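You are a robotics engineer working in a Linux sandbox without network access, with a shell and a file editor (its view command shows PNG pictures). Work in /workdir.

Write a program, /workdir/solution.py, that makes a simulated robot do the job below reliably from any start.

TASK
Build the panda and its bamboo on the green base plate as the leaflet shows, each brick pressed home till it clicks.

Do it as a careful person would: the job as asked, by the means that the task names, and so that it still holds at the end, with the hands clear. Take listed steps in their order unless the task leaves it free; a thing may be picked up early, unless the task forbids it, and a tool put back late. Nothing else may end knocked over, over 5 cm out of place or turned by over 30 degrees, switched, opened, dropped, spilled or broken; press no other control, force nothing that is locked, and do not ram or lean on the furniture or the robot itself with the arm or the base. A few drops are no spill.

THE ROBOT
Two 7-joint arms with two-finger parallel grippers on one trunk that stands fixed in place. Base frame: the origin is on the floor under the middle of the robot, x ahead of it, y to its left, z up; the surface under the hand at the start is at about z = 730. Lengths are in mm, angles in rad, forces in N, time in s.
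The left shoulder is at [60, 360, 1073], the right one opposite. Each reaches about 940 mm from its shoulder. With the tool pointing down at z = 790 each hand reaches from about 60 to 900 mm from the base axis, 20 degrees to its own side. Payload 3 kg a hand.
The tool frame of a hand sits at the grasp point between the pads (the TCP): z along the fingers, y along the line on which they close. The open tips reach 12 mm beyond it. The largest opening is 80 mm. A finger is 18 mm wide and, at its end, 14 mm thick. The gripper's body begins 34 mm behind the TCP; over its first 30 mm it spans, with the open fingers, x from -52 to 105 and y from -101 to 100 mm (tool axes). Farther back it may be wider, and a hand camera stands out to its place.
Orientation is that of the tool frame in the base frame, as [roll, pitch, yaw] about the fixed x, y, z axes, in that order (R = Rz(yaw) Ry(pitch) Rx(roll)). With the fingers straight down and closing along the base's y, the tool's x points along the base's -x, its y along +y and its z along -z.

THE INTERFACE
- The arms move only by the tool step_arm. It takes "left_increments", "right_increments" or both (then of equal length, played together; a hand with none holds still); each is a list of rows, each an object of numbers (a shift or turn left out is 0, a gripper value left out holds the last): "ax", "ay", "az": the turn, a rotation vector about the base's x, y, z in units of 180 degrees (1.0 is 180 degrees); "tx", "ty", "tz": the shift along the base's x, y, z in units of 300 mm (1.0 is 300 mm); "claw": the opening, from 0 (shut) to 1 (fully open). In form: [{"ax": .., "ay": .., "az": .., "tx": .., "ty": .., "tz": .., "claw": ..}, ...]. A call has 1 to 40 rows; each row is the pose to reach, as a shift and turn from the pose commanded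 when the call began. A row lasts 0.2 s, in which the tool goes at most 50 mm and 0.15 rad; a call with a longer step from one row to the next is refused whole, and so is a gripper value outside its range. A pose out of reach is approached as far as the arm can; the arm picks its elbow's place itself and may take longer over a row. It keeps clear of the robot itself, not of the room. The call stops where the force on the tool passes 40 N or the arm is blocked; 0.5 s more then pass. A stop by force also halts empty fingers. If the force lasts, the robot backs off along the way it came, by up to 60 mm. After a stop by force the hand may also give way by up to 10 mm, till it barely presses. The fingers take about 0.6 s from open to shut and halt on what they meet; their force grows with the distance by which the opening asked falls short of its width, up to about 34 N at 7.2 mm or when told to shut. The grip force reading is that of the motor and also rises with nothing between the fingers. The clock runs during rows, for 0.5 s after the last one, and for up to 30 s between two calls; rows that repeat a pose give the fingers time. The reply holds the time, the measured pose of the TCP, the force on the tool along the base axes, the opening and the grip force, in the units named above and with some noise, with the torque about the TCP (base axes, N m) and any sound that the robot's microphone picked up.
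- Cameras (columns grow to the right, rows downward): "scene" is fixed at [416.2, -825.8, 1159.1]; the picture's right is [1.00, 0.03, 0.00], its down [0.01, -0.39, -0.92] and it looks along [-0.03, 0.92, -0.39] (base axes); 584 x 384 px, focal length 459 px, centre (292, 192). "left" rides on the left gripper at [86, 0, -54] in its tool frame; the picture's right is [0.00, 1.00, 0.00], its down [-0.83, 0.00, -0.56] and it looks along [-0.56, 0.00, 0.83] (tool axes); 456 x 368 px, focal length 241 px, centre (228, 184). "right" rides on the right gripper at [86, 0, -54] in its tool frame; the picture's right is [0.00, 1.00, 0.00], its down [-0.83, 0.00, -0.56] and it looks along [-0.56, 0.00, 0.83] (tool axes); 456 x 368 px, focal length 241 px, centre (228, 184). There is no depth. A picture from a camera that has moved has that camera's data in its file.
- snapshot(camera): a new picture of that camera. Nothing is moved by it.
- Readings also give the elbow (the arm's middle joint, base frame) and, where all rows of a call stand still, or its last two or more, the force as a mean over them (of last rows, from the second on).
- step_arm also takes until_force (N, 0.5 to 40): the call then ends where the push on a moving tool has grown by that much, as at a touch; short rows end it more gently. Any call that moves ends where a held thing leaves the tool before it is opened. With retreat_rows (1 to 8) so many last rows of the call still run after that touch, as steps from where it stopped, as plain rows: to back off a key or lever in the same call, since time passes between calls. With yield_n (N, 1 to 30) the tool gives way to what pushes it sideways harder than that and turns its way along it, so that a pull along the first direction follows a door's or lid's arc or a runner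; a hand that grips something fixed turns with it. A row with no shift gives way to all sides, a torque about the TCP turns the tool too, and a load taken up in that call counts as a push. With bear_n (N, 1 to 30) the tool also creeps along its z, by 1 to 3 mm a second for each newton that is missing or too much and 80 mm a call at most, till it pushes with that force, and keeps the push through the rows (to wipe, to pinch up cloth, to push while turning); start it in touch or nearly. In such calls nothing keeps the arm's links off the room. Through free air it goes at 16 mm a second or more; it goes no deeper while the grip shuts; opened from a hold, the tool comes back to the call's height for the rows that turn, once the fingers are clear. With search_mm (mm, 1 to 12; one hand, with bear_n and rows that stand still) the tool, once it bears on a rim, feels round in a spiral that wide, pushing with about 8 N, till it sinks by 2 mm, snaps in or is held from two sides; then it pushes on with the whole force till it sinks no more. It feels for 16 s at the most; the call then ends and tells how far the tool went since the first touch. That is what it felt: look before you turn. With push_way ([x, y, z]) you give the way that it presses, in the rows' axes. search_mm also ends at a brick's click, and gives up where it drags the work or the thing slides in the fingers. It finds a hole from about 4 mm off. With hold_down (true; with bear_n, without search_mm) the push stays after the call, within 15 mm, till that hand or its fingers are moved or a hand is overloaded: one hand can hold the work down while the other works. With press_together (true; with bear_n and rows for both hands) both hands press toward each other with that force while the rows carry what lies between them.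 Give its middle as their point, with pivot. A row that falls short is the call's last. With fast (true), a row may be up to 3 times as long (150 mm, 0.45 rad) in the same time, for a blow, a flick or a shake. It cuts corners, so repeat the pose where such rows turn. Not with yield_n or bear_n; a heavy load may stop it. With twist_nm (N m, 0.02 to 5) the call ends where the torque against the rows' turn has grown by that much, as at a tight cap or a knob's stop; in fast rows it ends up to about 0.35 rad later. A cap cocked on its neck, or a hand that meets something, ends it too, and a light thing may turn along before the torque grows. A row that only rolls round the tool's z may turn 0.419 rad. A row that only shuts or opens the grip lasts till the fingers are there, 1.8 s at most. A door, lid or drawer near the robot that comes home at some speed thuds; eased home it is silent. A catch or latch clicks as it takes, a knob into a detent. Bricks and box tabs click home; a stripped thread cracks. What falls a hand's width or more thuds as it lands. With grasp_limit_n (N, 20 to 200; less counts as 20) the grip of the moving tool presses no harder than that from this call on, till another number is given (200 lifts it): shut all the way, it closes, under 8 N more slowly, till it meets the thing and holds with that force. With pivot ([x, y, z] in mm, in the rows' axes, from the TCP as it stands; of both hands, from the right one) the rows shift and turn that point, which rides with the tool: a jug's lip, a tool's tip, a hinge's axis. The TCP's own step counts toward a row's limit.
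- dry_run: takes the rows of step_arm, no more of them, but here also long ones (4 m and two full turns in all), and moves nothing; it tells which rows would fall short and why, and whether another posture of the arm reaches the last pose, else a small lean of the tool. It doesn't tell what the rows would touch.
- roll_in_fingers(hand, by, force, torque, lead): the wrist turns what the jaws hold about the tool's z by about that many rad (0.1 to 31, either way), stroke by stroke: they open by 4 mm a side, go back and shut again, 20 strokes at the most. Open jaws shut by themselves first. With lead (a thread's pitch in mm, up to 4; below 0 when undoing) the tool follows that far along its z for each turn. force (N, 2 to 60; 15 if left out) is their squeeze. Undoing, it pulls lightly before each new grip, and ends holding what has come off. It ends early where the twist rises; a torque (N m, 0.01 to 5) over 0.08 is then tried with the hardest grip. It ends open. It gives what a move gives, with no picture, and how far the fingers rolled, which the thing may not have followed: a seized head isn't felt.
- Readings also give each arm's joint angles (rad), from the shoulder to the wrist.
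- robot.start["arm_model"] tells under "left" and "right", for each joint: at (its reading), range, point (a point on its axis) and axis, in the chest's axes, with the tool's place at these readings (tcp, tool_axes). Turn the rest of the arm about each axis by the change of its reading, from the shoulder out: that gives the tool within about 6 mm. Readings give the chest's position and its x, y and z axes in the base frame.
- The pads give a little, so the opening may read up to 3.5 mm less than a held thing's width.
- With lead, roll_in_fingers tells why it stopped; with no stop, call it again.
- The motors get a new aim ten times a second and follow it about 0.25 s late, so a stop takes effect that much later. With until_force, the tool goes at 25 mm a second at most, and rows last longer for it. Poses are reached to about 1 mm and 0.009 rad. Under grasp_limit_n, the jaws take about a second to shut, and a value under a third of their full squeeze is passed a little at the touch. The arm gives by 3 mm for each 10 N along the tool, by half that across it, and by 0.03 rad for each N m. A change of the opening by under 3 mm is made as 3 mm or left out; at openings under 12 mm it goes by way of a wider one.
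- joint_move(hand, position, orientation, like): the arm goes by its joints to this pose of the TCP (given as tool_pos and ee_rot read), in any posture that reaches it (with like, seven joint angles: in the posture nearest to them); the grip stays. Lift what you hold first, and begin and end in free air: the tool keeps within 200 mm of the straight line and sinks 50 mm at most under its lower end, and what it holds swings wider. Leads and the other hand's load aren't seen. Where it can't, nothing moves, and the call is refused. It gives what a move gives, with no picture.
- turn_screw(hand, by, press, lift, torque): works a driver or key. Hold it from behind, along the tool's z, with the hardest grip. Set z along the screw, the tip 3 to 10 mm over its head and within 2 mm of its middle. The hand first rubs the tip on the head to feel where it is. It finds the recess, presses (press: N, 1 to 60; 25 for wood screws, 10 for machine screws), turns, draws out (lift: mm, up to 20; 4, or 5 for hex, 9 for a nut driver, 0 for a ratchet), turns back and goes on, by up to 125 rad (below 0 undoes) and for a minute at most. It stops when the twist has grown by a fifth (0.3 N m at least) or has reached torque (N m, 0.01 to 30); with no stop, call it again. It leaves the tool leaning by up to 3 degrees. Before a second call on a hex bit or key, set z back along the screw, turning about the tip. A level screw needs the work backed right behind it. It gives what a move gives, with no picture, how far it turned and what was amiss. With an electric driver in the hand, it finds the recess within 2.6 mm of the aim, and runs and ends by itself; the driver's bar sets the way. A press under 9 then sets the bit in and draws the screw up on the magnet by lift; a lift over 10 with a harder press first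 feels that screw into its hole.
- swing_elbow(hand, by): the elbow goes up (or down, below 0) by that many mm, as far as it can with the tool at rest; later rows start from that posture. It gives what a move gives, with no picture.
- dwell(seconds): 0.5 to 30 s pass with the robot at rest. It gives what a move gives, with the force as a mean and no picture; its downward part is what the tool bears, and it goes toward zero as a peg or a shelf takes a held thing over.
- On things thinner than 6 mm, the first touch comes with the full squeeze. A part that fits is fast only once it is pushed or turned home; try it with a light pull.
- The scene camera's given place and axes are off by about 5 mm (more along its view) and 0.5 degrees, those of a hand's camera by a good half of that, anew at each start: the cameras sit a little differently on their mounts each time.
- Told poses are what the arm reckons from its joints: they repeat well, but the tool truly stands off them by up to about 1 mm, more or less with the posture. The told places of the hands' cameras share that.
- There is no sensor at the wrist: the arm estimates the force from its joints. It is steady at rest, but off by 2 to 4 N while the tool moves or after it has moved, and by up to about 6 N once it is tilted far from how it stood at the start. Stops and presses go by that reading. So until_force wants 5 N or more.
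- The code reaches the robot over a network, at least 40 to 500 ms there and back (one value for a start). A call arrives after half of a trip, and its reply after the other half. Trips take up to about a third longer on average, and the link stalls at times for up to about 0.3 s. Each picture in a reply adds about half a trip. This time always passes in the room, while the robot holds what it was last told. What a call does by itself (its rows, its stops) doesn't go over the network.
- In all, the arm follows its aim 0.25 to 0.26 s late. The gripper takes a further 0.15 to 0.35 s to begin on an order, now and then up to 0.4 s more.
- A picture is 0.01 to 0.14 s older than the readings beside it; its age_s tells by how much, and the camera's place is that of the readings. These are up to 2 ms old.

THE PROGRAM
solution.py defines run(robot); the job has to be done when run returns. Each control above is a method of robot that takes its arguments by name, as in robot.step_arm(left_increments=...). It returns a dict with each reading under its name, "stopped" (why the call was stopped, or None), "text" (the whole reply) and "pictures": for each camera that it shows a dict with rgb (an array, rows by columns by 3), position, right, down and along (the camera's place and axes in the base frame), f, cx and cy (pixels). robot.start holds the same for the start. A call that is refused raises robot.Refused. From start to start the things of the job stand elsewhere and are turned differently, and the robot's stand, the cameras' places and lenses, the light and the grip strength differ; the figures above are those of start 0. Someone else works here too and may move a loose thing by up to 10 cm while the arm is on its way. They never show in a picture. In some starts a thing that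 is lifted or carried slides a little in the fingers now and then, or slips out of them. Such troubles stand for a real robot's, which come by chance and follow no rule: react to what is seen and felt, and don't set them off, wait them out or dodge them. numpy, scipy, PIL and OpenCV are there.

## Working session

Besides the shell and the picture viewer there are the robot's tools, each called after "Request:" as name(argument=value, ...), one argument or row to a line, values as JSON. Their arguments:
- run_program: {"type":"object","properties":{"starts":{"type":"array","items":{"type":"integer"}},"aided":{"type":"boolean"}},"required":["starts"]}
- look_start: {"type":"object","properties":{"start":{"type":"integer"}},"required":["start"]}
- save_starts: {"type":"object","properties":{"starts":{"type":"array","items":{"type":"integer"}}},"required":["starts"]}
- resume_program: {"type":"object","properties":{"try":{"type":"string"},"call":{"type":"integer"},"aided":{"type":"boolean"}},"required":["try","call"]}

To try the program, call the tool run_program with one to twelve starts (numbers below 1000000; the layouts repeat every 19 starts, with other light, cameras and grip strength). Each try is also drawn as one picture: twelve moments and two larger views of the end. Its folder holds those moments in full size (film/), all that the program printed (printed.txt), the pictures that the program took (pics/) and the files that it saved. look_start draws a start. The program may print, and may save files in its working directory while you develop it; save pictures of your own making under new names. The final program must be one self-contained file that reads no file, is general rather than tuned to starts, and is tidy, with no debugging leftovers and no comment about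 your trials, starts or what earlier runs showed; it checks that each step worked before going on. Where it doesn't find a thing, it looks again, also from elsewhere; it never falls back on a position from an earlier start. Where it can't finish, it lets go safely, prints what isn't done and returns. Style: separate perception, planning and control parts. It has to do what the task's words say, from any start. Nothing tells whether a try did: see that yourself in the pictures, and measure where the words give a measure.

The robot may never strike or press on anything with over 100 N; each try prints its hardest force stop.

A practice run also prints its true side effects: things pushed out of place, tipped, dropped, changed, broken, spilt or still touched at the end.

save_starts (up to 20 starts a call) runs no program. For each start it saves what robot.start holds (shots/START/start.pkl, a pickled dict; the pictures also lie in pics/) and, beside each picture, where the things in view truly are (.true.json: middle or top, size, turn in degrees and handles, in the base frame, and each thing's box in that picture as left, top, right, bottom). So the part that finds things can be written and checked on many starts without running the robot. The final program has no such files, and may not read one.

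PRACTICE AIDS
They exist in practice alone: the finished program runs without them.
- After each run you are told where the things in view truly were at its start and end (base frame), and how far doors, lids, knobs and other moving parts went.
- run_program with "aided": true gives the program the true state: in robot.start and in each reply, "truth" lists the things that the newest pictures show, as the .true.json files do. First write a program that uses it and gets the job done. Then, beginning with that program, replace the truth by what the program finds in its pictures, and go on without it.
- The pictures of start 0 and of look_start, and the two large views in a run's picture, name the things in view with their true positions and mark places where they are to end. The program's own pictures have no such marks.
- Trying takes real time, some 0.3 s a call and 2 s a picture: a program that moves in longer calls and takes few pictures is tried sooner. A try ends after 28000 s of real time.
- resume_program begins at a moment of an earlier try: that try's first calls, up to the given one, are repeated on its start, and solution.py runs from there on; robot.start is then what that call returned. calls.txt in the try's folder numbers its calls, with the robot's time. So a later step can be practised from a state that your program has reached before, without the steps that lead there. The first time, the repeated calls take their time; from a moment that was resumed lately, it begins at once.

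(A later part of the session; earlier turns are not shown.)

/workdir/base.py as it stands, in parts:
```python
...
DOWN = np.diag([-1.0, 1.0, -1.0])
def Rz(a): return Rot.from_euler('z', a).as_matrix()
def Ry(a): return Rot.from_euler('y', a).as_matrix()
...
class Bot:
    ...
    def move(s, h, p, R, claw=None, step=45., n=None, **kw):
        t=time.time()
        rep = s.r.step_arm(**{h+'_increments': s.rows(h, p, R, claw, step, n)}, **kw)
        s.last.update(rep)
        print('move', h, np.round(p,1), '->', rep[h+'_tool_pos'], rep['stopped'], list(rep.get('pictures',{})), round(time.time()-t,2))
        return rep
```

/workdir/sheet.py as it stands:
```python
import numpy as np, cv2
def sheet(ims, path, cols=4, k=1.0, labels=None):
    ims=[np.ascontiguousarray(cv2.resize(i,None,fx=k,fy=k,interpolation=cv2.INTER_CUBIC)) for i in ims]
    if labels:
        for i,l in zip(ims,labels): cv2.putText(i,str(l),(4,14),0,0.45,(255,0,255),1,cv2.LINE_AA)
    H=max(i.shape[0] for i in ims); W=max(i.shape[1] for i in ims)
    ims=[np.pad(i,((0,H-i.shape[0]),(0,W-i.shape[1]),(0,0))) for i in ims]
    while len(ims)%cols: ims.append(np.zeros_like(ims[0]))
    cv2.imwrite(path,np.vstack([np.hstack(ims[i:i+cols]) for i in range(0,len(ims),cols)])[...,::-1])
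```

View /workdir/v/a.png

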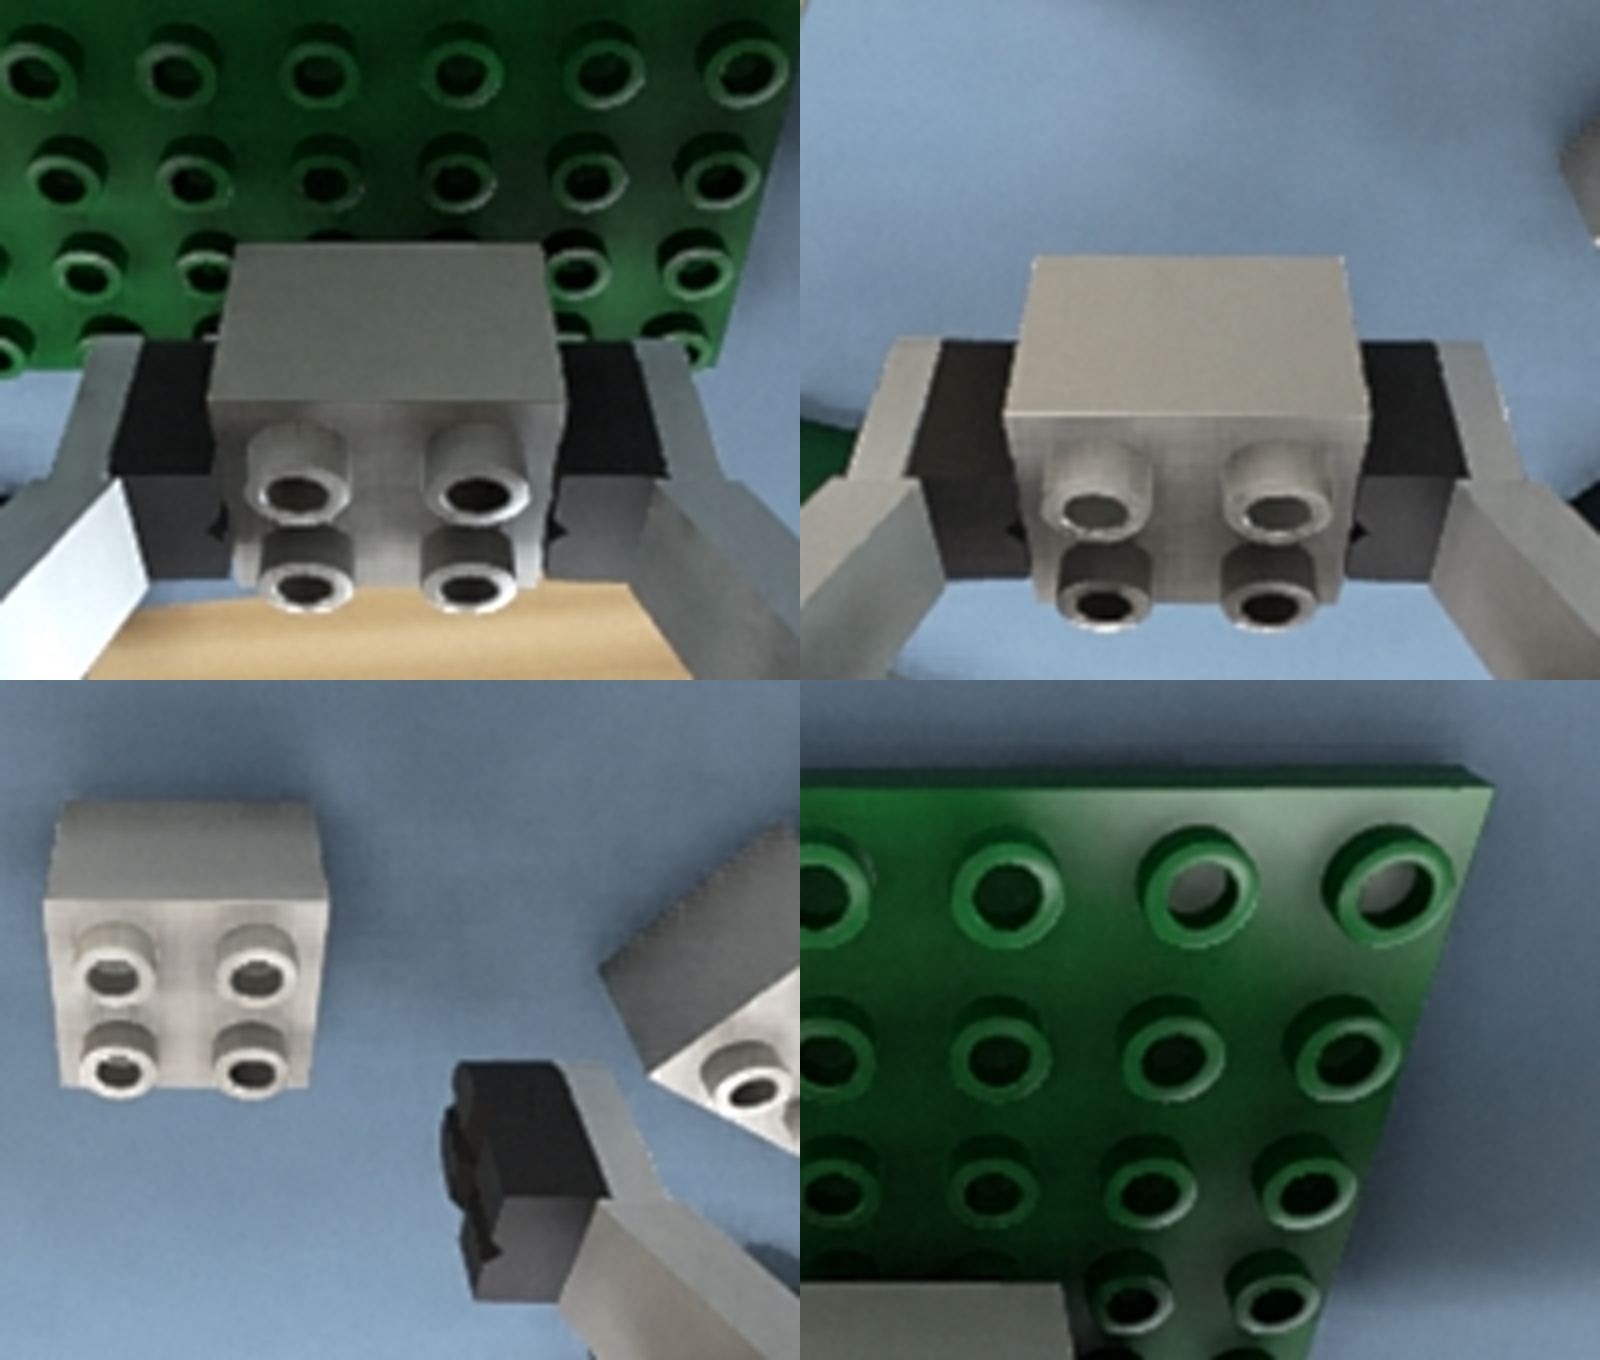

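```bash
cd /workdir; mkdir -p src; cat > src/a_model.py <<'EOF'
"""Builds the brick panda and its bamboo on the green base plate, as the leaflet shows.

Parts: the bricks and the leaflet's steps; perception (colour maps, edge models fitted to the hand
cameras' pictures); planning (grips, clearances, reach); control (arm moves, picking, pressing).
Lengths are in mm, angles in rad, forces in N; poses are 4 x 4 matrices in the base frame.
"""
from collections import namedtuple
from functools import lru_cache
from itertools import product

import cv2
import numpy as np
from scipy.optimize import least_squares
from scipy.spatial.transform import Rotation

# ======================================================================================
# The bricks and the leaflet
# ======================================================================================

PITCH = 16.0
BRICK_HEIGHT = 19.2
PLATE_HEIGHT = 6.4
PLAY = 0.1                  # a brick's side stands this far inside its grid cell
STUD_RADIUS = 4.7
BORE_RADIUS = 3.1
STUD_HEIGHT = 4.2

# A kind's own frame: origin in the middle of its underside, x along its length, z up.
Kind = namedtuple("Kind", "name colour length width height")
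BASE_PLATE = Kind("green base plate", "green", 10, 6, PLATE_HEIGHT)
WHITE_PLATE = Kind("white 2x2 plate", "white", 2, 2, PLATE_HEIGHT)
WHITE_1X2 = Kind("white 1x2 brick", "white", 2, 1, BRICK_HEIGHT)
WHITE_2X2 = Kind("white 2x2 brick", "white", 2, 2, BRICK_HEIGHT)
WHITE_2X4 = Kind("white 2x4 brick", "white", 4, 2, BRICK_HEIGHT)
WHITE_2X6 = Kind("white 2x6 brick", "white", 6, 2, BRICK_HEIGHT)
BLACK_1X2 = Kind("black 1x2 brick", "black", 2, 1, BRICK_HEIGHT)
BLACK_2X2 = Kind("black 2x2 brick", "black", 2, 2, BRICK_HEIGHT)
BLACK_2X4 = Kind("black 2x4 brick", "black", 4, 2, BRICK_HEIGHT)
BLACK_2X6 = Kind("black 2x6 brick", "black", 6, 2, BRICK_HEIGHT)
GREEN_2X2 = Kind("green 2x2 brick", "green", 2, 2, BRICK_HEIGHT)
ORANGE_2X2 = Kind("orange 2x2 brick", "orange", 2, 2, BRICK_HEIGHT)

# A box with studs, square to the axes of the body that it belongs to.
Block = namedtuple("Block", "colour x y z columns rows height")


def own_block(kind):
    return Block(kind.colour, 0.0, 0.0, 0.0, kind.length, kind.width, kind.height)


# ======================================================================================
# Geometry
# ======================================================================================

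def turn(vector):
    return Rotation.from_rotvec(vector).as_matrix()


def turn_vector(matrix):
    return Rotation.from_matrix(matrix[:3, :3]).as_rotvec()


def pose(position=(0, 0, 0), rotation=None):
    matrix = np.eye(4)
    matrix[:3, 3] = position
    if rotation is not None:
        matrix[:3, :3] = rotation
    return matrix


def flat_pose(x, y, z, yaw):
    return pose((x, y, z), turn((0, 0, yaw)))


def inverse(matrix):
    return pose(-matrix[:3, :3].T @ matrix[:3, 3], matrix[:3, :3].T)


def apply(matrix, points):
    return np.asarray(points, float) @ matrix[:3, :3].T + matrix[:3, 3]


def nudged(matrix, step):
    """The pose shifted by step[:3] and turned about its origin by step[3:], in the outer frame's axes."""
    return pose(matrix[:3, 3] + step[:3], turn(step[3:]) @ matrix[:3, :3])


def difference(matrix, reference):
    """The step that nudges reference into matrix."""
    return np.r_[matrix[:3, 3] - reference[:3, 3], turn_vector(matrix[:3, :3] @ reference[:3, :3].T)]


def yaw_of(matrix):
    return np.arctan2(matrix[1, 0], matrix[0, 0])


def tilt_of(matrix):
    return np.arccos(np.clip(matrix[2, 2], -1, 1))


def wrapped(angle, period=2 * np.pi):
    return (angle + period / 2) % period - period / 2


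def box_corners(low, high):
    return np.array(list(product(*zip(low, high))), float)


EOF
cat > src/b_edges.py <<'EOF'
# ======================================================================================
# Perception: pictures and edge models
# ======================================================================================

class View:
    """A picture with its camera's pose (x right, y down, z along the view)."""

    def __init__(self, picture, camera):
        self.rgb = np.asarray(picture["rgb"])[..., :3]
        self.camera = camera
        self.focal = picture["f"]
        self.centre = np.array([picture["cx"], picture["cy"]]) - 0.5
        self.hidden = np.zeros(self.rgb.shape[:2], np.uint8)
        self.smooth = cv2.GaussianBlur(self.rgb.astype(np.float32), (0, 0), 0.6)
        self.slope_x = cv2.Scharr(self.smooth, cv2.CV_32F, 1, 0, scale=1 / 32)
        self.slope_y = cv2.Scharr(self.smooth, cv2.CV_32F, 0, 1, scale=1 / 32)
        self.grain = max(0.4, float(np.percentile(np.linalg.norm(self.slope_x, axis=2), 40)))

    @property
    def eye(self):
        return self.camera[:3, 3]

    def project(self, points):
        local = (points - self.eye) @ self.camera[:3, :3]
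        return local[..., :2] / np.maximum(local[..., 2:], 1.0) * self.focal + self.centre

    def on_level(self, pixels, z):
        """Where the rays through these pixels meet the level z."""
        flat = (np.asarray(pixels, float) - self.centre) / self.focal
        rays = np.concatenate([flat, np.ones(flat.shape[:-1] + (1,))], -1) @ self.camera[:3, :3].T
        return self.eye + rays * (z - self.eye[2]) / np.minimum(rays[..., 2:], -1e-3)

    def outline(self, corners, grow=0):
        """Mask of the convex body with these corners."""
        mask = np.zeros_like(self.hidden)
        hull = cv2.convexHull(np.round(self.project(corners) * 16).astype(np.int32))
        cv2.fillConvexPoly(mask, hull, 1, shift=4)
        return cv2.dilate(mask, np.ones((2 * grow + 1,) * 2, np.uint8)) if grow else mask

    def shows(self, pixels, hidden=None, margin=3):
        rows, columns = self.hidden.shape
        x, y = np.round(pixels).astype(int).T
        inside = (x >= margin) & (x < columns - margin) & (y >= margin) & (y < rows - margin)
        mask = self.hidden if hidden is None else self.hidden | hidden
        return inside & (mask[y.clip(0, rows - 1), x.clip(0, columns - 1)] == 0)

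    def sample(self, image, pixels):
        return cv2.remap(image, pixels.astype(np.float32), None, cv2.INTER_CUBIC, borderMode=cv2.BORDER_REPLICATE)

    def edge_profiles(self, pixels, normals, offsets):
        """The colour slope along each normal at the offsets, less the slope across it."""
        taps = pixels[:, None] + normals[:, None] * offsets[None, :, None]
        slope_x, slope_y = self.sample(self.slope_x, taps), self.sample(self.slope_y, taps)
        nx, ny = normals[:, 0, None, None], normals[:, 1, None, None]
        along = np.linalg.norm(slope_x * nx + slope_y * ny, axis=2)
        across = np.linalg.norm(slope_y * nx - slope_x * ny, axis=2)
        return along, across


class EdgeModel:
    """Points along the edges of a body of blocks, with their tangents."""

    def __init__(self, blocks, spacing=1.5):
        self.blocks = blocks
        half = np.array([(b.columns * PITCH / 2, b.rows * PITCH / 2, 0) for b in blocks])
        middle = np.array([(b.x, b.y, b.z) for b in blocks])
        self.low = middle - half + (PLAY, PLAY, 0)
        self.high = middle + half - (PLAY, PLAY, 0) + [(0, 0, b.height) for b in blocks]
        studs = np.array([(b.x + (i - (b.columns - 1) / 2) * PITCH, b.y + (j - (b.rows - 1) / 2) * PITCH, b.z + b.height)
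                          for b in blocks for i in range(b.columns) for j in range(b.rows)])
        self.studs = studs[self._block_at(studs + (0, 0, 1)) < 0]
        parts = [*self._box_edges(spacing), *self._stud_edges(spacing)]
        self.points = np.concatenate([p[0] for p in parts])
        self.tangents = np.concatenate([np.broadcast_to(p[1], p[0].shape) for p in parts])
        self.group = np.concatenate([np.full(len(p[0]), p[2]) for p in parts])
        self.owner = np.concatenate([np.broadcast_to(p[3], len(p[0])) for p in parts])

    BOX, RIM, BORE, FOOT = range(4)

    def _block_at(self, points):
        inside = ((points[:, None] > self.low) & (points[:, None] < self.high)).all(2)
        return np.where(inside.any(1), inside.argmax(1), -1)

    def _box_edges(self, spacing):
        """All box edges but for the seams between flush blocks of one colour."""
        colours = np.array([b.colour for b in self.blocks] + [""])
        for index, (low, high) in enumerate(zip(self.low, self.high)):
            for axis, sides in product(range(3), product((0, 1), repeat=2)):
                length = high[axis] - low[axis]
                count = max(2, round((length - 2) / spacing))
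                points = np.zeros((count, 3))
                points[:, axis] = low[axis] + 1 + (length - 2) * (np.arange(count) + 0.5) / count
                outward = []
                for other, side in zip([a for a in range(3) if a != axis], sides):
                    points[:, other] = (low, high)[side][other]
                    outward.append(np.eye(3)[other] * (side - 0.5))
                first, second, diagonal = (colours[self._block_at(points + a * outward[0] + b * outward[1])]
                                           for a, b in ((1, -1), (-1, 1), (1, 1)))
                own = colours[index]
                seam = ((first == own) & (second == "") | (second == own) & (first == "")) & (diagonal == "")
                buried = (first != "") & (second != "")
                yield points[~seam & ~buried], np.eye(3)[axis], self.BOX, index

    def _stud_edges(self, spacing):
        owners = self._block_at(self.studs - (0, 0, 1))
        for radius, z, group in ((STUD_RADIUS, STUD_HEIGHT, self.RIM), (BORE_RADIUS, STUD_HEIGHT, self.BORE),
                                 (STUD_RADIUS, 0.0, self.FOOT)):
            count = 2 * max(3, round(np.pi * radius / spacing / 1.3))
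            angle = 2 * np.pi * (np.arange(count) + 0.5) / count
            ring = np.stack([radius * np.cos(angle), radius * np.sin(angle), np.full(count, z)], 1)
            tangent = np.stack([-np.sin(angle), np.cos(angle), np.zeros(count)], 1)
            yield ((self.studs[:, None] + ring).reshape(-1, 3), np.tile(tangent, (len(self.studs), 1)),
                   group, np.repeat(owners, count))

    def unobstructed(self, eye):
        """Which points the body itself leaves open to an eye at this place of its own frame."""
        rays = eye - self.points
        rays = np.where(np.abs(rays) < 1e-6, 1e-6, rays)
        near = (self.low + 0.03 - self.points[:, None]) / rays[:, None]
        far = (self.high - 0.03 - self.points[:, None]) / rays[:, None]
        enter, leave = np.minimum(near, far).max(2), np.maximum(near, far).min(2)
        clear = ~((enter < leave) & (leave > 0)).any(1)
        index = np.flatnonzero(clear)
        points, rays = self.points[index], rays[index]
        foot = (self.studs[:, 2] - points[:, 2:]) / rays[:, 2:]
        top = foot + (STUD_HEIGHT - 0.05) / rays[:, 2:]
        first, last = np.maximum(np.minimum(foot, top), 0), np.maximum(foot, top)
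        dx, dy = self.studs[:, 0] - points[:, :1], self.studs[:, 1] - points[:, 1:2]
        closest = (dx * rays[:, :1] + dy * rays[:, 1:2]) / (rays[:, :1] ** 2 + rays[:, 1:2] ** 2)
        closest = np.minimum(np.maximum(closest, first), last)
        gap = np.hypot(dx - closest * rays[:, :1], dy - closest * rays[:, 1:2])
        clear[index] = ~((last > 0) & (gap < STUD_RADIUS - 0.05)).any(1)
        return clear

    def corners(self, index=0):
        """Corners of a hull round one block and its studs."""
        low, high = self.low[index], self.high[index]
        inset = np.array([1, 1, 0]) * (PITCH / 2 - STUD_RADIUS)
        return np.r_[box_corners(low, high), box_corners(low + inset, high - inset + (0, 0, STUD_HEIGHT))]

    def seen(self, view, placed, hidden=None):
        """Indices of the points that the view shows of the body at this pose."""
        index = np.flatnonzero(self.unobstructed(apply(inverse(placed), view.eye)))
        points = apply(placed, self.points[index])
        ahead = (points - view.eye) @ view.camera[:3, 2] > 15
        return index[ahead & view.shows(view.project(points), hidden)]

    def image_edges(self, view, placed, index):
        """Base-frame places, pixels and image normals of some of the points."""
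        points = apply(placed, self.points[index])
        pixels = view.project(points)
        way = view.project(points + 0.1 * self.tangents[index] @ placed[:3, :3].T) - pixels
        way /= np.maximum(np.linalg.norm(way, axis=1, keepdims=True), 1e-9)
        return points, pixels, np.stack([-way[:, 1], way[:, 0]], 1)


@lru_cache(maxsize=None)
def edge_model(blocks, spacing=1.5):
    return EdgeModel(blocks, spacing)


def nearest_edges(view, pixels, normals, reach):
    """For each pixel the offset along its normal to the likeliest edge, and how distinct that is (0 to 1)."""
    step = 0.5
    count = int(np.ceil((reach * 2 + 0.5) / step))
    offsets = np.arange(-count, count + 1) * step
    along, across = view.edge_profiles(pixels, normals, offsets)
    before, peak, after = along[:, :-2], along[:, 1:-1], along[:, 2:]
    is_peak = (peak >= before) & (peak > after)
    place = offsets[1:-1] + step * 0.5 * (before - after) / np.minimum(before - 2 * peak + after, -1e-6)
    place = np.where(is_peak, place, 0.0)
    distinct = peak ** 2 / (peak ** 2 + 4 * across[:, 1:-1] ** 2 + (4 * view.grain) ** 2) * is_peak
    best = (distinct * peak ** 0.3 * np.exp(-0.5 * (place / reach) ** 2)).argmax(1)
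    rows = np.arange(len(pixels))
    return place[rows, best], distinct[rows, best]


Fit = namedtuple("Fit", "pose support information count")


def fit_pose(model, views, guess, spread, reaches=(2.5, 1.8, 1.2, 0.9, 0.7, 0.7), prior=None, hidden=None):
    """Draws the model's edges onto those of the views.

    spread holds the standard deviations of the pose about prior (the guess, if left out), or is its
    information matrix. The fit's support is the share of the model's points that found an edge.
    """
    prior = guess if prior is None else prior
    spread = np.asarray(spread, float)
    firmness = spread if spread.ndim == 2 else np.diag(spread ** -2.0)
    placed, support, information, count = guess, 0.0, firmness, 0
    for round_, reach in enumerate(reaches):
        if round_ % 3 == 0:
            shown = [(view, model.seen(view, placed, hidden)) for view in views]
            shown = [(view, index) for view, index in shown if len(index)]
            count = sum(len(index) for _, index in shown)
            if count < 12:
                return Fit(guess, 0.0, firmness, count)
        slopes, offsets, weights = [], [], []
        for view, index in shown:
            points, pixels, normals = model.image_edges(view, placed, index)
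            offset, distinct = nearest_edges(view, pixels, normals, reach)
            depth = (points - view.eye) @ view.camera[:3, 2]
            inward = -(normals * (pixels - view.centre)).sum(1) / view.focal
            pull = np.c_[normals, inward] @ view.camera[:3, :3].T * (view.focal / depth)[:, None]
            slopes.append(np.c_[pull, np.cross(points - placed[:3, 3], pull)])
            offsets.append(offset)
            weights.append(distinct * np.where(model.group[index] == model.BOX, 1.0, 0.5))
        slopes, offsets, weights = map(np.concatenate, (slopes, offsets, weights))
        away = difference(placed, prior)
        step = np.zeros(6)
        for _ in range(4):
            miss = offsets - slopes @ step
            weight = weights / (1 + (miss / (0.6 * reach)) ** 2) ** 2
            information = slopes.T @ (slopes * weight[:, None]) + firmness
            step = np.linalg.solve(information, slopes.T @ (weight * offsets) - firmness @ away)
        placed = nudged(placed, step)
        support = float((weights * np.exp(-0.5 * ((offsets - slopes @ step) / 0.7) ** 2)).sum()
                        / sum(np.where(model.group[index] == model.BOX, 1.0, 0.5).sum() for _, index in shown))
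    return Fit(placed, support, information, count)


EOF
cat > dev.py <<'EOF'
import glob, pickle, time
exec(''.join(open(f).read() for f in sorted(glob.glob('/workdir/src/[a-y]_*.py'))))
from sheet import sheet
np.set_printoptions(precision=2,suppress=True,linewidth=170)
def told_camera(p):
    M=np.stack([p['right'],p['down'],p['along']],1); U,_,V=np.linalg.svd(M)
    return pose(p['position'],U@V)
def draw(view, items, k=4, crop=None, pad=12):
    im=cv2.resize(view.rgb,None,fx=k,fy=k,interpolation=cv2.INTER_CUBIC)
    allp=[]
    for it in items:
        m,T=it[:2]; idx=m.seen(view,T,it[2] if len(it)>2 else None)
        px=view.project(apply(T,m.points[idx])); allp.append(px)
        for q,g in zip((px+0.5)*k-0.5,m.group[idx]):
            cv2.circle(im,(int(q[0]*16),int(q[1]*16)),16,[(255,0,0),(255,255,0),(255,0,255),(0,255,255)][g],-1,cv2.LINE_AA,4)
    if crop is True:
        a=np.concatenate(allp); lo=np.maximum(a.min(0)-pad,0).astype(int)*k; hi=(a.max(0)+pad).astype(int)*k
        return im[lo[1]:hi[1],lo[0]:hi[0]]
    if crop: return im[crop[1]*k:crop[3]*k,crop[0]*k:crop[2]*k]
    return im
EOF
cat > t.py <<'EOF'
from dev import *
P=pickle.load(open('runs/004_start0/pics.pkl','rb'))
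m=edge_model((own_block(BASE_PLATE),))
T0=flat_pose(515,54,736,np.radians(80))
ims=[]
for p in P:
    if p['tag'] not in('cal','hover50','hover20','hover8','after'): continue
    v=View(p,told_camera(p)); t=time.time()
    f=fit_pose(m,[v],T0,[5,5,5,.03,.03,.03],reaches=(5,4,3,2.5,1.8,1.2,.9,.7,.7))
    d=difference(f.pose,T0); sd=np.sqrt(np.diag(np.linalg.inv(f.information)))
    idx=m.seen(v,f.pose); pts,px,n=m.image_edges(v,f.pose,idx); o,w=nearest_edges(v,px,n,0.7)
    print(p['tag'],d[:3],np.degrees(d[3:]),round(f.support,2),f.count,sd[:3],round(time.time()-t,2),round(v.grain,2),[round(float(np.average(o[m.group[idx]==g],weights=w[m.group[idx]==g])),2) for g in (1,2,3)])
    ims.append(draw(v,[(m,f.pose)],3,True))
sheet([ims[0],ims[2],ims[8],ims[6]],'v/a.png',2)
EOF
python3 t.py
```

```text
cal [ 2.32 -2.05  0.03] [0.27 0.24 0.37] 0.75 2481 [0.07 0.05 0.11] 0.15 0.74 [-0.02, -0.47, -0.01]
cal [ 1.43 -1.88 -0.69] [ 0.15 -0.12  0.21] 0.72 2394 [0.04 0.05 0.11] 0.12 0.72 [-0.19, -0.32, -0.08]
cal [ 0.8  -1.7   0.63] [-0.54 -1.24 -0.42] 0.39 2452 [0.14 0.08 0.13] 0.11 0.79 [-0.19, 0.16, -0.43]
cal [ 1.52 -0.16 -0.18] [0.43 0.1  0.39] 0.71 2438 [0.05 0.05 0.11] 0.11 0.87 [-0.1, -0.46, -0.07]
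cal [ 0.69 -3.71 -0.23] [-0.19 -0.05  0.27] 0.68 2437 [0.05 0.05 0.11] 0.13 0.88 [-0.14, -0.49, -0.06]
cal [ 2.03 -1.91  0.32] [0.33 0.4  0.43] 0.67 2504 [0.17 0.08 0.27] 0.11 0.76 [-0.29, 0.16, 0.2]
cal [ 2.02 -1.51 -0.81] [-0.27  0.07  0.15] 0.64 2387 [0.08 0.09 0.35] 0.12 0.75 [0.14, -0.62, -0.04]
hover50 [ 2.05 -2.14 -0.14] [0.22 0.04 0.35] 0.74 2427 [0.04 0.05 0.08] 0.12 0.8 [-0.12, -0.5, -0.17]
hover20 [ 1.73 -2.27 -0.11] [ 0.18 -0.02  0.36] 0.65 2252 [0.04 0.04 0.06] 0.12 0.76 [-0.14, -0.49, -0.21]
hover8 [ 0.39 -1.75  0.02] [-0.69 -0.73  0.17] 0.33 2137 [0.06 0.06 0.08] 0.11 0.77 [-0.14, 0.07, -0.11]
after [ 2.52 -1.95  0.04] [0.19 0.04 0.3 ] 0.69 2384 [0.04 0.04 0.07] 0.13 0.75 [-0.16, -0.47, -0.17]
```

View /workdir/v/a.png

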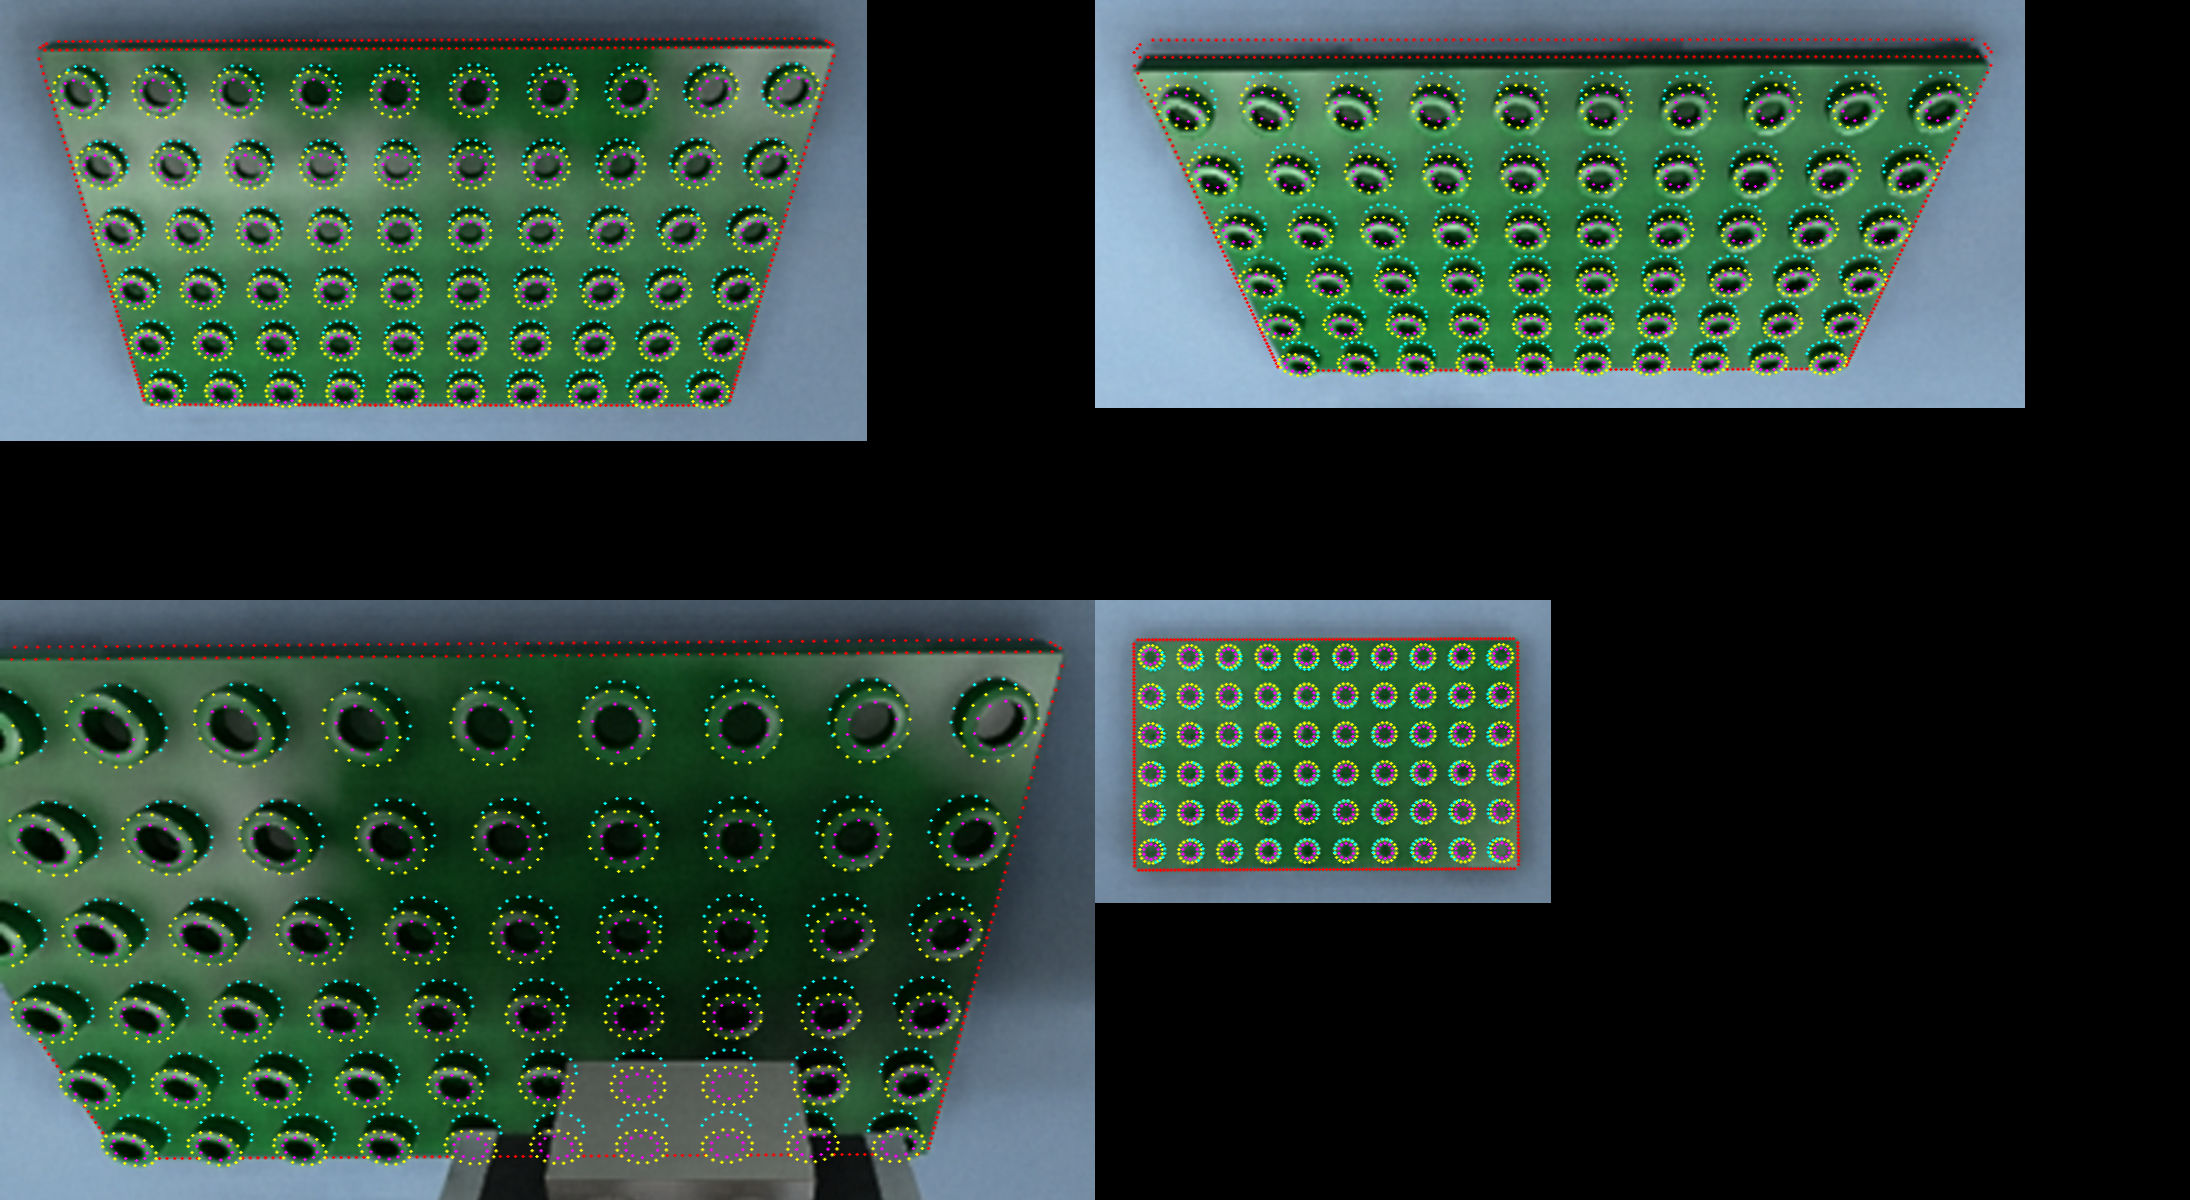

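```bash
cd /workdir; cat base.py > solution.py; cat >> solution.py <<'EOF'
def run(robot):
    b = Bot(robot)
    b.move('left', [400, 450, 1050], DOWN)
    c,Rc=b.pose('right')
    def go(p,R,n=None,settle=0,tag=''):
        nonlocal c,Rc
        p=np.array(p,float); d=p-c; w=Rot.from_matrix(R@Rc.T).as_rotvec()
        n=n or int(max(1,np.ceil(np.linalg.norm(d)/45),np.ceil(np.linalg.norm(w)/.14)))
        rows=[dict(zip(('tx','ty','tz','ax','ay','az'),map(float,np.r_[d/300,w/np.pi]*min(i,n)/n))) for i in range(1,n+1+settle)]
        t0=b.last['time']
        rep=robot.step_arm(right_increments=rows); b.last.update(rep)
        c,Rc=p,R
        m,Rm=b.pose('right')
        print(tag,np.round(d,1),'err',np.round(m-c,1),np.round(np.degrees(Rot.from_matrix(Rm@Rc.T).as_rotvec()),2),rep['right_wrist_force'],round(rep['time']-t0,1))
    rng=np.random.default_rng(0)
    P=np.array([500,-30,830.])
    go(P,DOWN)
    for i in range(3): go(P,DOWN,tag='rest')
    for i in range(8): go(c+[0,.3,0],DOWN,tag='y')
    for i in range(8): go(c+[.3,0,0],DOWN,tag='x')
    for i in range(5): go(c+[-.3,0,0],DOWN,tag='-x')
    for i in range(4):
        go(P+np.r_[rng.normal(0,3,2),20],DOWN,tag='up'); go(P,DOWN,n=3,tag='down'); go(P,DOWN,settle=4,tag='rest')
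    for i in range(6): go(c+[0,0,-2],DOWN,tag='z')
    for i in range(6): go(c,Rz(.004)@Rc,tag='rz')
    for i in range(6): go(c,Ry(.004)@Rc,tag='ry')
EOF
```

```text
(no output)
```

Request:
run_program(
  starts=[1],
  aided=true,
)

```text
start 1: the program ran to its end; ended at 57 s after 56 calls; force stops 0; side effects: none; picture: runs/005_start1/film.png
truly, at the start (base frame, mm): green base plate middle [483.0, 117.0, 741.0], turned -82.0 degrees; white two-by-two brick middle [560.0, 287.0, 748.0], turned -79.0 degrees; black two-by-four brick middle [651.0, 195.0, 748.0], turned 17.0 degrees; black two-by-four brick middle [404.0, -40.0, 748.0], turned 45.0 degrees; white two-by-two building plate middle [689.0, 73.0, 741.0], turned -130.0 degrees; white two-by-two building plate middle [351.0, 478.0, 740.0], turned 133.0 degrees; white two-by-four brick middle [660.0, 371.0, 748.0], turned -1.0 degrees; black two-by-six brick middle [556.0, -110.0, 748.0], turned 177.0 degrees; white two-by-six brick middle [481.0, -214.0, 748.0], turned 76.0 degrees; white two-by-two brick middle [509.0, -321.0, 748.0], turned -146.0 degrees; black one-by-two brick middle [355.0, 320.0, 748.0], turned 146.0 degrees; black one-by-two brick middle [390.0, 77.0, 748.0], turned 129.0 degrees; white one-by-two brick middle [339.0, -268.0, 748.0], turned 171.0 degrees; white one-by-two brick middle [380.0, 421.0, 748.0], turned -9.0 degrees; white two-by-six brick middle [648.0, -309.0, 748.0], turned -64.0 degrees; black two-by-two brick middle [610.0, 71.0, 748.0], turned 86.0 degrees
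truly, at the end (base frame, mm): green base plate middle [483.0, 117.0, 741.0], turned -82.0 degrees; white two-by-two brick middle [560.0, 287.0, 748.0], turned -79.0 degrees; black two-by-four brick middle [651.0, 195.0, 748.0], turned 17.0 degrees; black two-by-four brick middle [404.0, -40.0, 748.0], turned 45.0 degrees; white two-by-two building plate middle [689.0, 73.0, 741.0], turned -130.0 degrees; white two-by-two building plate middle [351.0, 478.0, 740.0], turned 133.0 degrees; white two-by-four brick middle [660.0, 371.0, 748.0], turned -1.0 degrees; black two-by-six brick middle [556.0, -110.0, 748.0], turned 177.0 degrees; white two-by-six brick middle [481.0, -214.0, 748.0], turned 76.0 degrees; white two-by-two brick middle [509.0, -321.0, 748.0], turned -146.0 degrees; black one-by-two brick middle [355.0, 320.0, 748.0], turned 146.0 degrees; black one-by-two brick middle [390.0, 77.0, 748.0], turned 129.0 degrees; white one-by-two brick middle [380.0, 421.0, 748.0], turned -9.0 degrees; white two-by-six brick middle [648.0, -309.0, 748.0], turned -64.0 degrees; black two-by-two brick middle [610.0, 71.0, 748.0], turned 86.0 degrees; black two-by-two brick middle [486.0, 337.0, 748.0], turned 119.0 degrees
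x [-0.3  0.   0. ] err [-0.4 -0.1  0.1] [0.02 0.   0.02] [0.9, -1.2, -0.6] 0.9
-x [-0.3  0.   0. ] err [-0.1 -0.2  0. ] [0.02 0.   0.02] [0.9, -1.3, -0.7] 0.9
up [-0.5 -2.8 20. ] err [-0.3 -0.7  0.2] [ 0.02 -0.   -0.09] [2.0, -0.5, -0.3] 0.9
down [ -0.4   0.4 -20. ] err [-0.3 -0.1  0.1] [0.02 0.   0.02] [2.2, -0.9, 1.5] 1.3
rest [0. 0. 0.] err [-0.4 -0.2  0.1] [0.02 0.   0.02] [2.2, -0.9, 1.6] 1.7
up [ 1.9  0.3 20. ] err [-0.4 -0.3 -0.6] [ 0.02 -0.   -0.09] [-0.6, -1.2, -1.0] 0.9
down [ -1.9  -0.3 -20. ] err [ 0.3 -0.1  0.1] [0.02 0.   0.02] [0.7, -1.2, 2.0] 1.3
rest [0. 0. 0.] err [ 0.3  0.  -0.3] [0.02 0.   0.02] [0.9, -1.4, 2.0] 1.7
up [-1.6  1.1 20. ] err [ 0.   0.3 -0.3] [ 0.02 -0.   -0.09] [0.1, 0.0, -0.5] 1.1
down [  1.6  -1.1 -20. ] err [-0.3  0.2  0.2] [0.02 0.   0.02] [-0.6, 0.5, 0.7] 1.3
rest [0. 0. 0.] err [-0.2  0.1  0.1] [0.02 0.   0.02] [-0.5, 0.5, 0.6] 1.6
up [ 3.9  2.8 20. ] err [-0.   0.1  0.4] [ 0.02 -0.   -0.09] [-0.1, -0.5, -0.1] 0.9
down [ -3.9  -2.8 -20. ] err [ 0.4 -0.3  0. ] [0.02 0.   0.02] [0.2, -0.1, 0.4] 1.3
rest [0. 0. 0.] err [ 0.2 -0.2  0.1] [0.02 0.   0.02] [0.2, 0.0, 0.5] 1.7
z [ 0.  0. -2.] err [-0.1 -0.2 -0.1] [0.02 0.   0.02] [-0.1, -0.4, 0.7] 0.9
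z [ 0.  0. -2.] err [ 0.1  0.  -0.1] [0.02 0.   0.02] [-0.4, -0.3, 1.1] 0.9
z [ 0.  0. -2.] err [ 0.1 -0.2  0. ] [0.02 0.   0.02] [-0.3, -0.6, 0.8] 0.9
z [ 0.  0. -2.] err [ 0.2 -0.2  0. ] [0.02 0.   0.02] [-0.6, -1.1, 0.3] 0.9
z [ 0.  0. -2.] err [0.1 0.  0. ] [0.02 0.   0.02] [-0.9, -1.0, 0.2] 0.8
z [ 0.  0. -2.] err [ 0.2  0.1 -0.4] [0.02 0.   0.02] [-0.3, -0.3, -0.3] 0.9
rz [0. 0. 0.] err [ 0.2 -0.1 -0.4] [ 0.02  0.   -0.21] [-0.3, -0.2, -0.3] 0.9
rz [0. 0. 0.] err [ 0.3 -0.1 -0.4] [-0.02 -0.    0.03] [0.1, -0.2, -0.6] 0.9
rz [0. 0. 0.] err [ 0.2  0.  -0.4] [-0.02 -0.   -0.2 ] [0.1, -0.3, -0.6] 0.9
rz [0. 0. 0.] err [ 0.3 -0.1 -0.3] [-0.03 -0.   -0.02] [0.6, -0.4, -1.0] 0.8
rz [0. 0. 0.] err [ 0.2 -0.1 -0.4] [-0.03 -0.   -0.14] [0.6, -0.4, -1.0] 0.9
rz [0. 0. 0.] err [ 0.3 -0.1 -0.3] [0.03 0.   0.03] [0.5, -0.2, -0.6] 0.9
ry [0. 0. 0.] err [ 0.2 -0.1 -0.4] [ 0.03 -0.23  0.03] [0.4, -0.2, -0.5] 0.9
ry [0. 0. 0.] err [ 0.1  0.  -0.3] [0.02 0.23 0.15] [0.4, -0.4, -0.1] 0.9
ry [0. 0. 0.] err [ 0.2  0.  -0.2] [-0.04 -0.    0.03] [0.5, -0.5, -0.2] 0.8
ry [0. 0. 0.] err [ 0.2  0.  -0.2] [ 0.02 -0.23  0.09] [0.6, -0.5, -0.1] 0.9
ry [0. 0. 0.] err [ 0.   0.3 -0.2] [-0.    0.29  0.09] [0.7, -0.8, -0.3] 0.9
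ry [0. 0. 0.] err [ 0.3  0.1 -0.2] [-0.    0.06  0.09] [0.8, -0.8, -0.2] 1.0
```

```bash
cd /workdir; cat $(ls -d runs/* | tail -1)/printed.txt | head -30
```

```text
move left [ 400  450 1050] -> [399.6, 449.6, 1049.8] None [] 2.57
 [  21.4  162.6 -213.9] err [-0.2  0.1  0.5] [-0.09  0.11  0.02] [-0.5, -0.9, 0.6] 1.9
rest [0. 0. 0.] err [-0.4 -0.2  0. ] [0.02 0.   0.02] [0.2, -0.8, 0.3] 0.9
rest [0. 0. 0.] err [-0.4 -0.2  0. ] [0.02 0.   0.02] [0.0, -0.7, 0.3] 0.9
rest [0. 0. 0.] err [-0.4 -0.2  0. ] [0.02 0.   0.02] [0.1, -0.8, 0.2] 0.9
y [0.  0.3 0. ] err [-0.4 -0.5  0. ] [0.02 0.   0.02] [0.1, -0.7, 0.2] 0.9
y [0.  0.3 0. ] err [ 0.6  0.  -0.1] [0.02 0.   0.02] [-0.2, -1.1, 0.2] 0.9
y [0.  0.3 0. ] err [ 0.5 -0.4 -0.2] [0.02 0.   0.02] [-0.3, -1.1, 0.3] 0.9
y [0.  0.3 0. ] err [-0.4 -0.   0. ] [ 0.02 -0.   -0.09] [0.1, -1.0, -0.2] 0.9
y [0.  0.3 0. ] err [-0.3 -0.3  0.1] [0.02 0.   0.02] [0.1, -0.9, -0.1] 0.9
y [0.  0.3 0. ] err [0.3 0.2 0. ] [0.02 0.   0.02] [0.2, -0.6, -0.6] 0.9
y [0.  0.3 0. ] err [ 0.2 -0.2  0. ] [0.02 0.   0.02] [0.2, -0.6, -0.6] 0.9
y [0.  0.3 0. ] err [ 0.2 -0.5  0. ] [0.02 0.   0.02] [0.2, -0.6, -0.6] 0.9
x [0.3 0.  0. ] err [-0.1 -0.5  0. ] [0.02 0.   0.02] [0.2, -0.6, -0.5] 0.9
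x [0.3 0.  0. ] err [-0.4 -0.5  0. ] [0.02 0.   0.02] [0.1, -0.6, -0.5] 0.8
x [0.3 0.  0. ] err [-0.2 -0.   0.1] [0.02 0.   0.02] [0.4, -0.9, -0.7] 0.9
x [0.3 0.  0. ] err [-0.4 -0.   0.2] [0.02 0.   0.02] [0.4, -0.9, -0.7] 0.9
x [0.3 0.  0. ] err [-0.7 -0.1  0.1] [0.02 0.   0.02] [0.4, -0.9, -0.8] 0.9
x [0.3 0.  0. ] err [-0.1 -0.6  0.3] [0.02 0.   0.02] [0.7, -0.6, -0.8] 0.9
x [0.3 0.  0. ] err [-0.   0.1  0. ] [0.02 0.   0.02] [0.5, -0.5, -0.6] 0.9
x [0.3 0.  0. ] err [-0.3 -0.   0. ] [0.02 0.   0.02] [0.5, -0.6, -0.7] 0.9
-x [-0.3  0.   0. ] err [-0.   0.1  0. ] [0.02 0.   0.02] [0.6, -0.4, -0.7] 0.9
-x [-0.3  0.   0. ] err [ 0.3 -0.   0. ] [0.02 0.   0.02] [0.5, -0.5, -0.6] 0.9
-x [-0.3  0.   0. ] err [0.6 0.1 0. ] [0.02 0.   0.02] [0.5, -0.4, -0.8] 0.8
-x [-0.3  0.   0. ] err [-0.4 -0.1  0.1] [0.02 0.   0.02] [0.9, -1.2, -0.6] 0.9
-x [-0.3  0.   0. ] err [-0.1 -0.2  0. ] [0.02 0.   0.02] [0.9, -1.3, -0.7] 0.9
up [-0.5 -2.8 20. ] err [-0.3 -0.7  0.2] [ 0.02 -0.   -0.09] [2.0, -0.5, -0.3] 0.9
down [ -0.4   0.4 -20. ] err [-0.3 -0.1  0.1] [0.02 0.   0.02] [2.2, -0.9, 1.5] 1.3
rest [0. 0. 0.] err [-0.4 -0.2  0.1] [0.02 0.   0.02] [2.2, -0.9, 1.6] 1.7
up [ 1.9  0.3 20. ] err [-0.4 -0.3 -0.6] [ 0.02 -0.   -0.09] [-0.6, -1.2, -1.0] 0.9
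```

```bash
cd /workdir; cat base.py > solution.py; cat >> solution.py <<'EOF'
def run(robot):
    b = Bot(robot)
    def dry(h,*poses):
        c,Rc=b.pose(h); rows=[]
        for p,R in poses:
            rows.append(dict(zip(('tx','ty','tz','ax','ay','az'),map(float,np.r_[(np.array(p)-c)/300,Rot.from_matrix(R@Rc.T).as_rotvec()/np.pi]))))
        t=time.time(); rep=robot.dry_run(**{h+'_increments':rows})
        return rep
    first=True
    for x,y in [(240,383),(258,516),(280,380),(300,380)]:
        for yaw in (-150,-90,0,90):
            R=Rz(np.radians(yaw))@DOWN
            rep=dry('left',([x+50,y,880],R),([x,y,850],R),([x,y,750],R))
            if first: print({k:v for k,v in rep.items() if k!='truth'}); first=False
            print(x,y,yaw,rep['text'][:330])
    for x,y in [(240,383),(790,100),(760,-490),(660,130),(300,-250)]:
        R=DOWN
        print('R',x,y,dry('right',([x,y,850],R),([x,y,750],R))['text'][:330])
EOF
```

```text
(no output)
```

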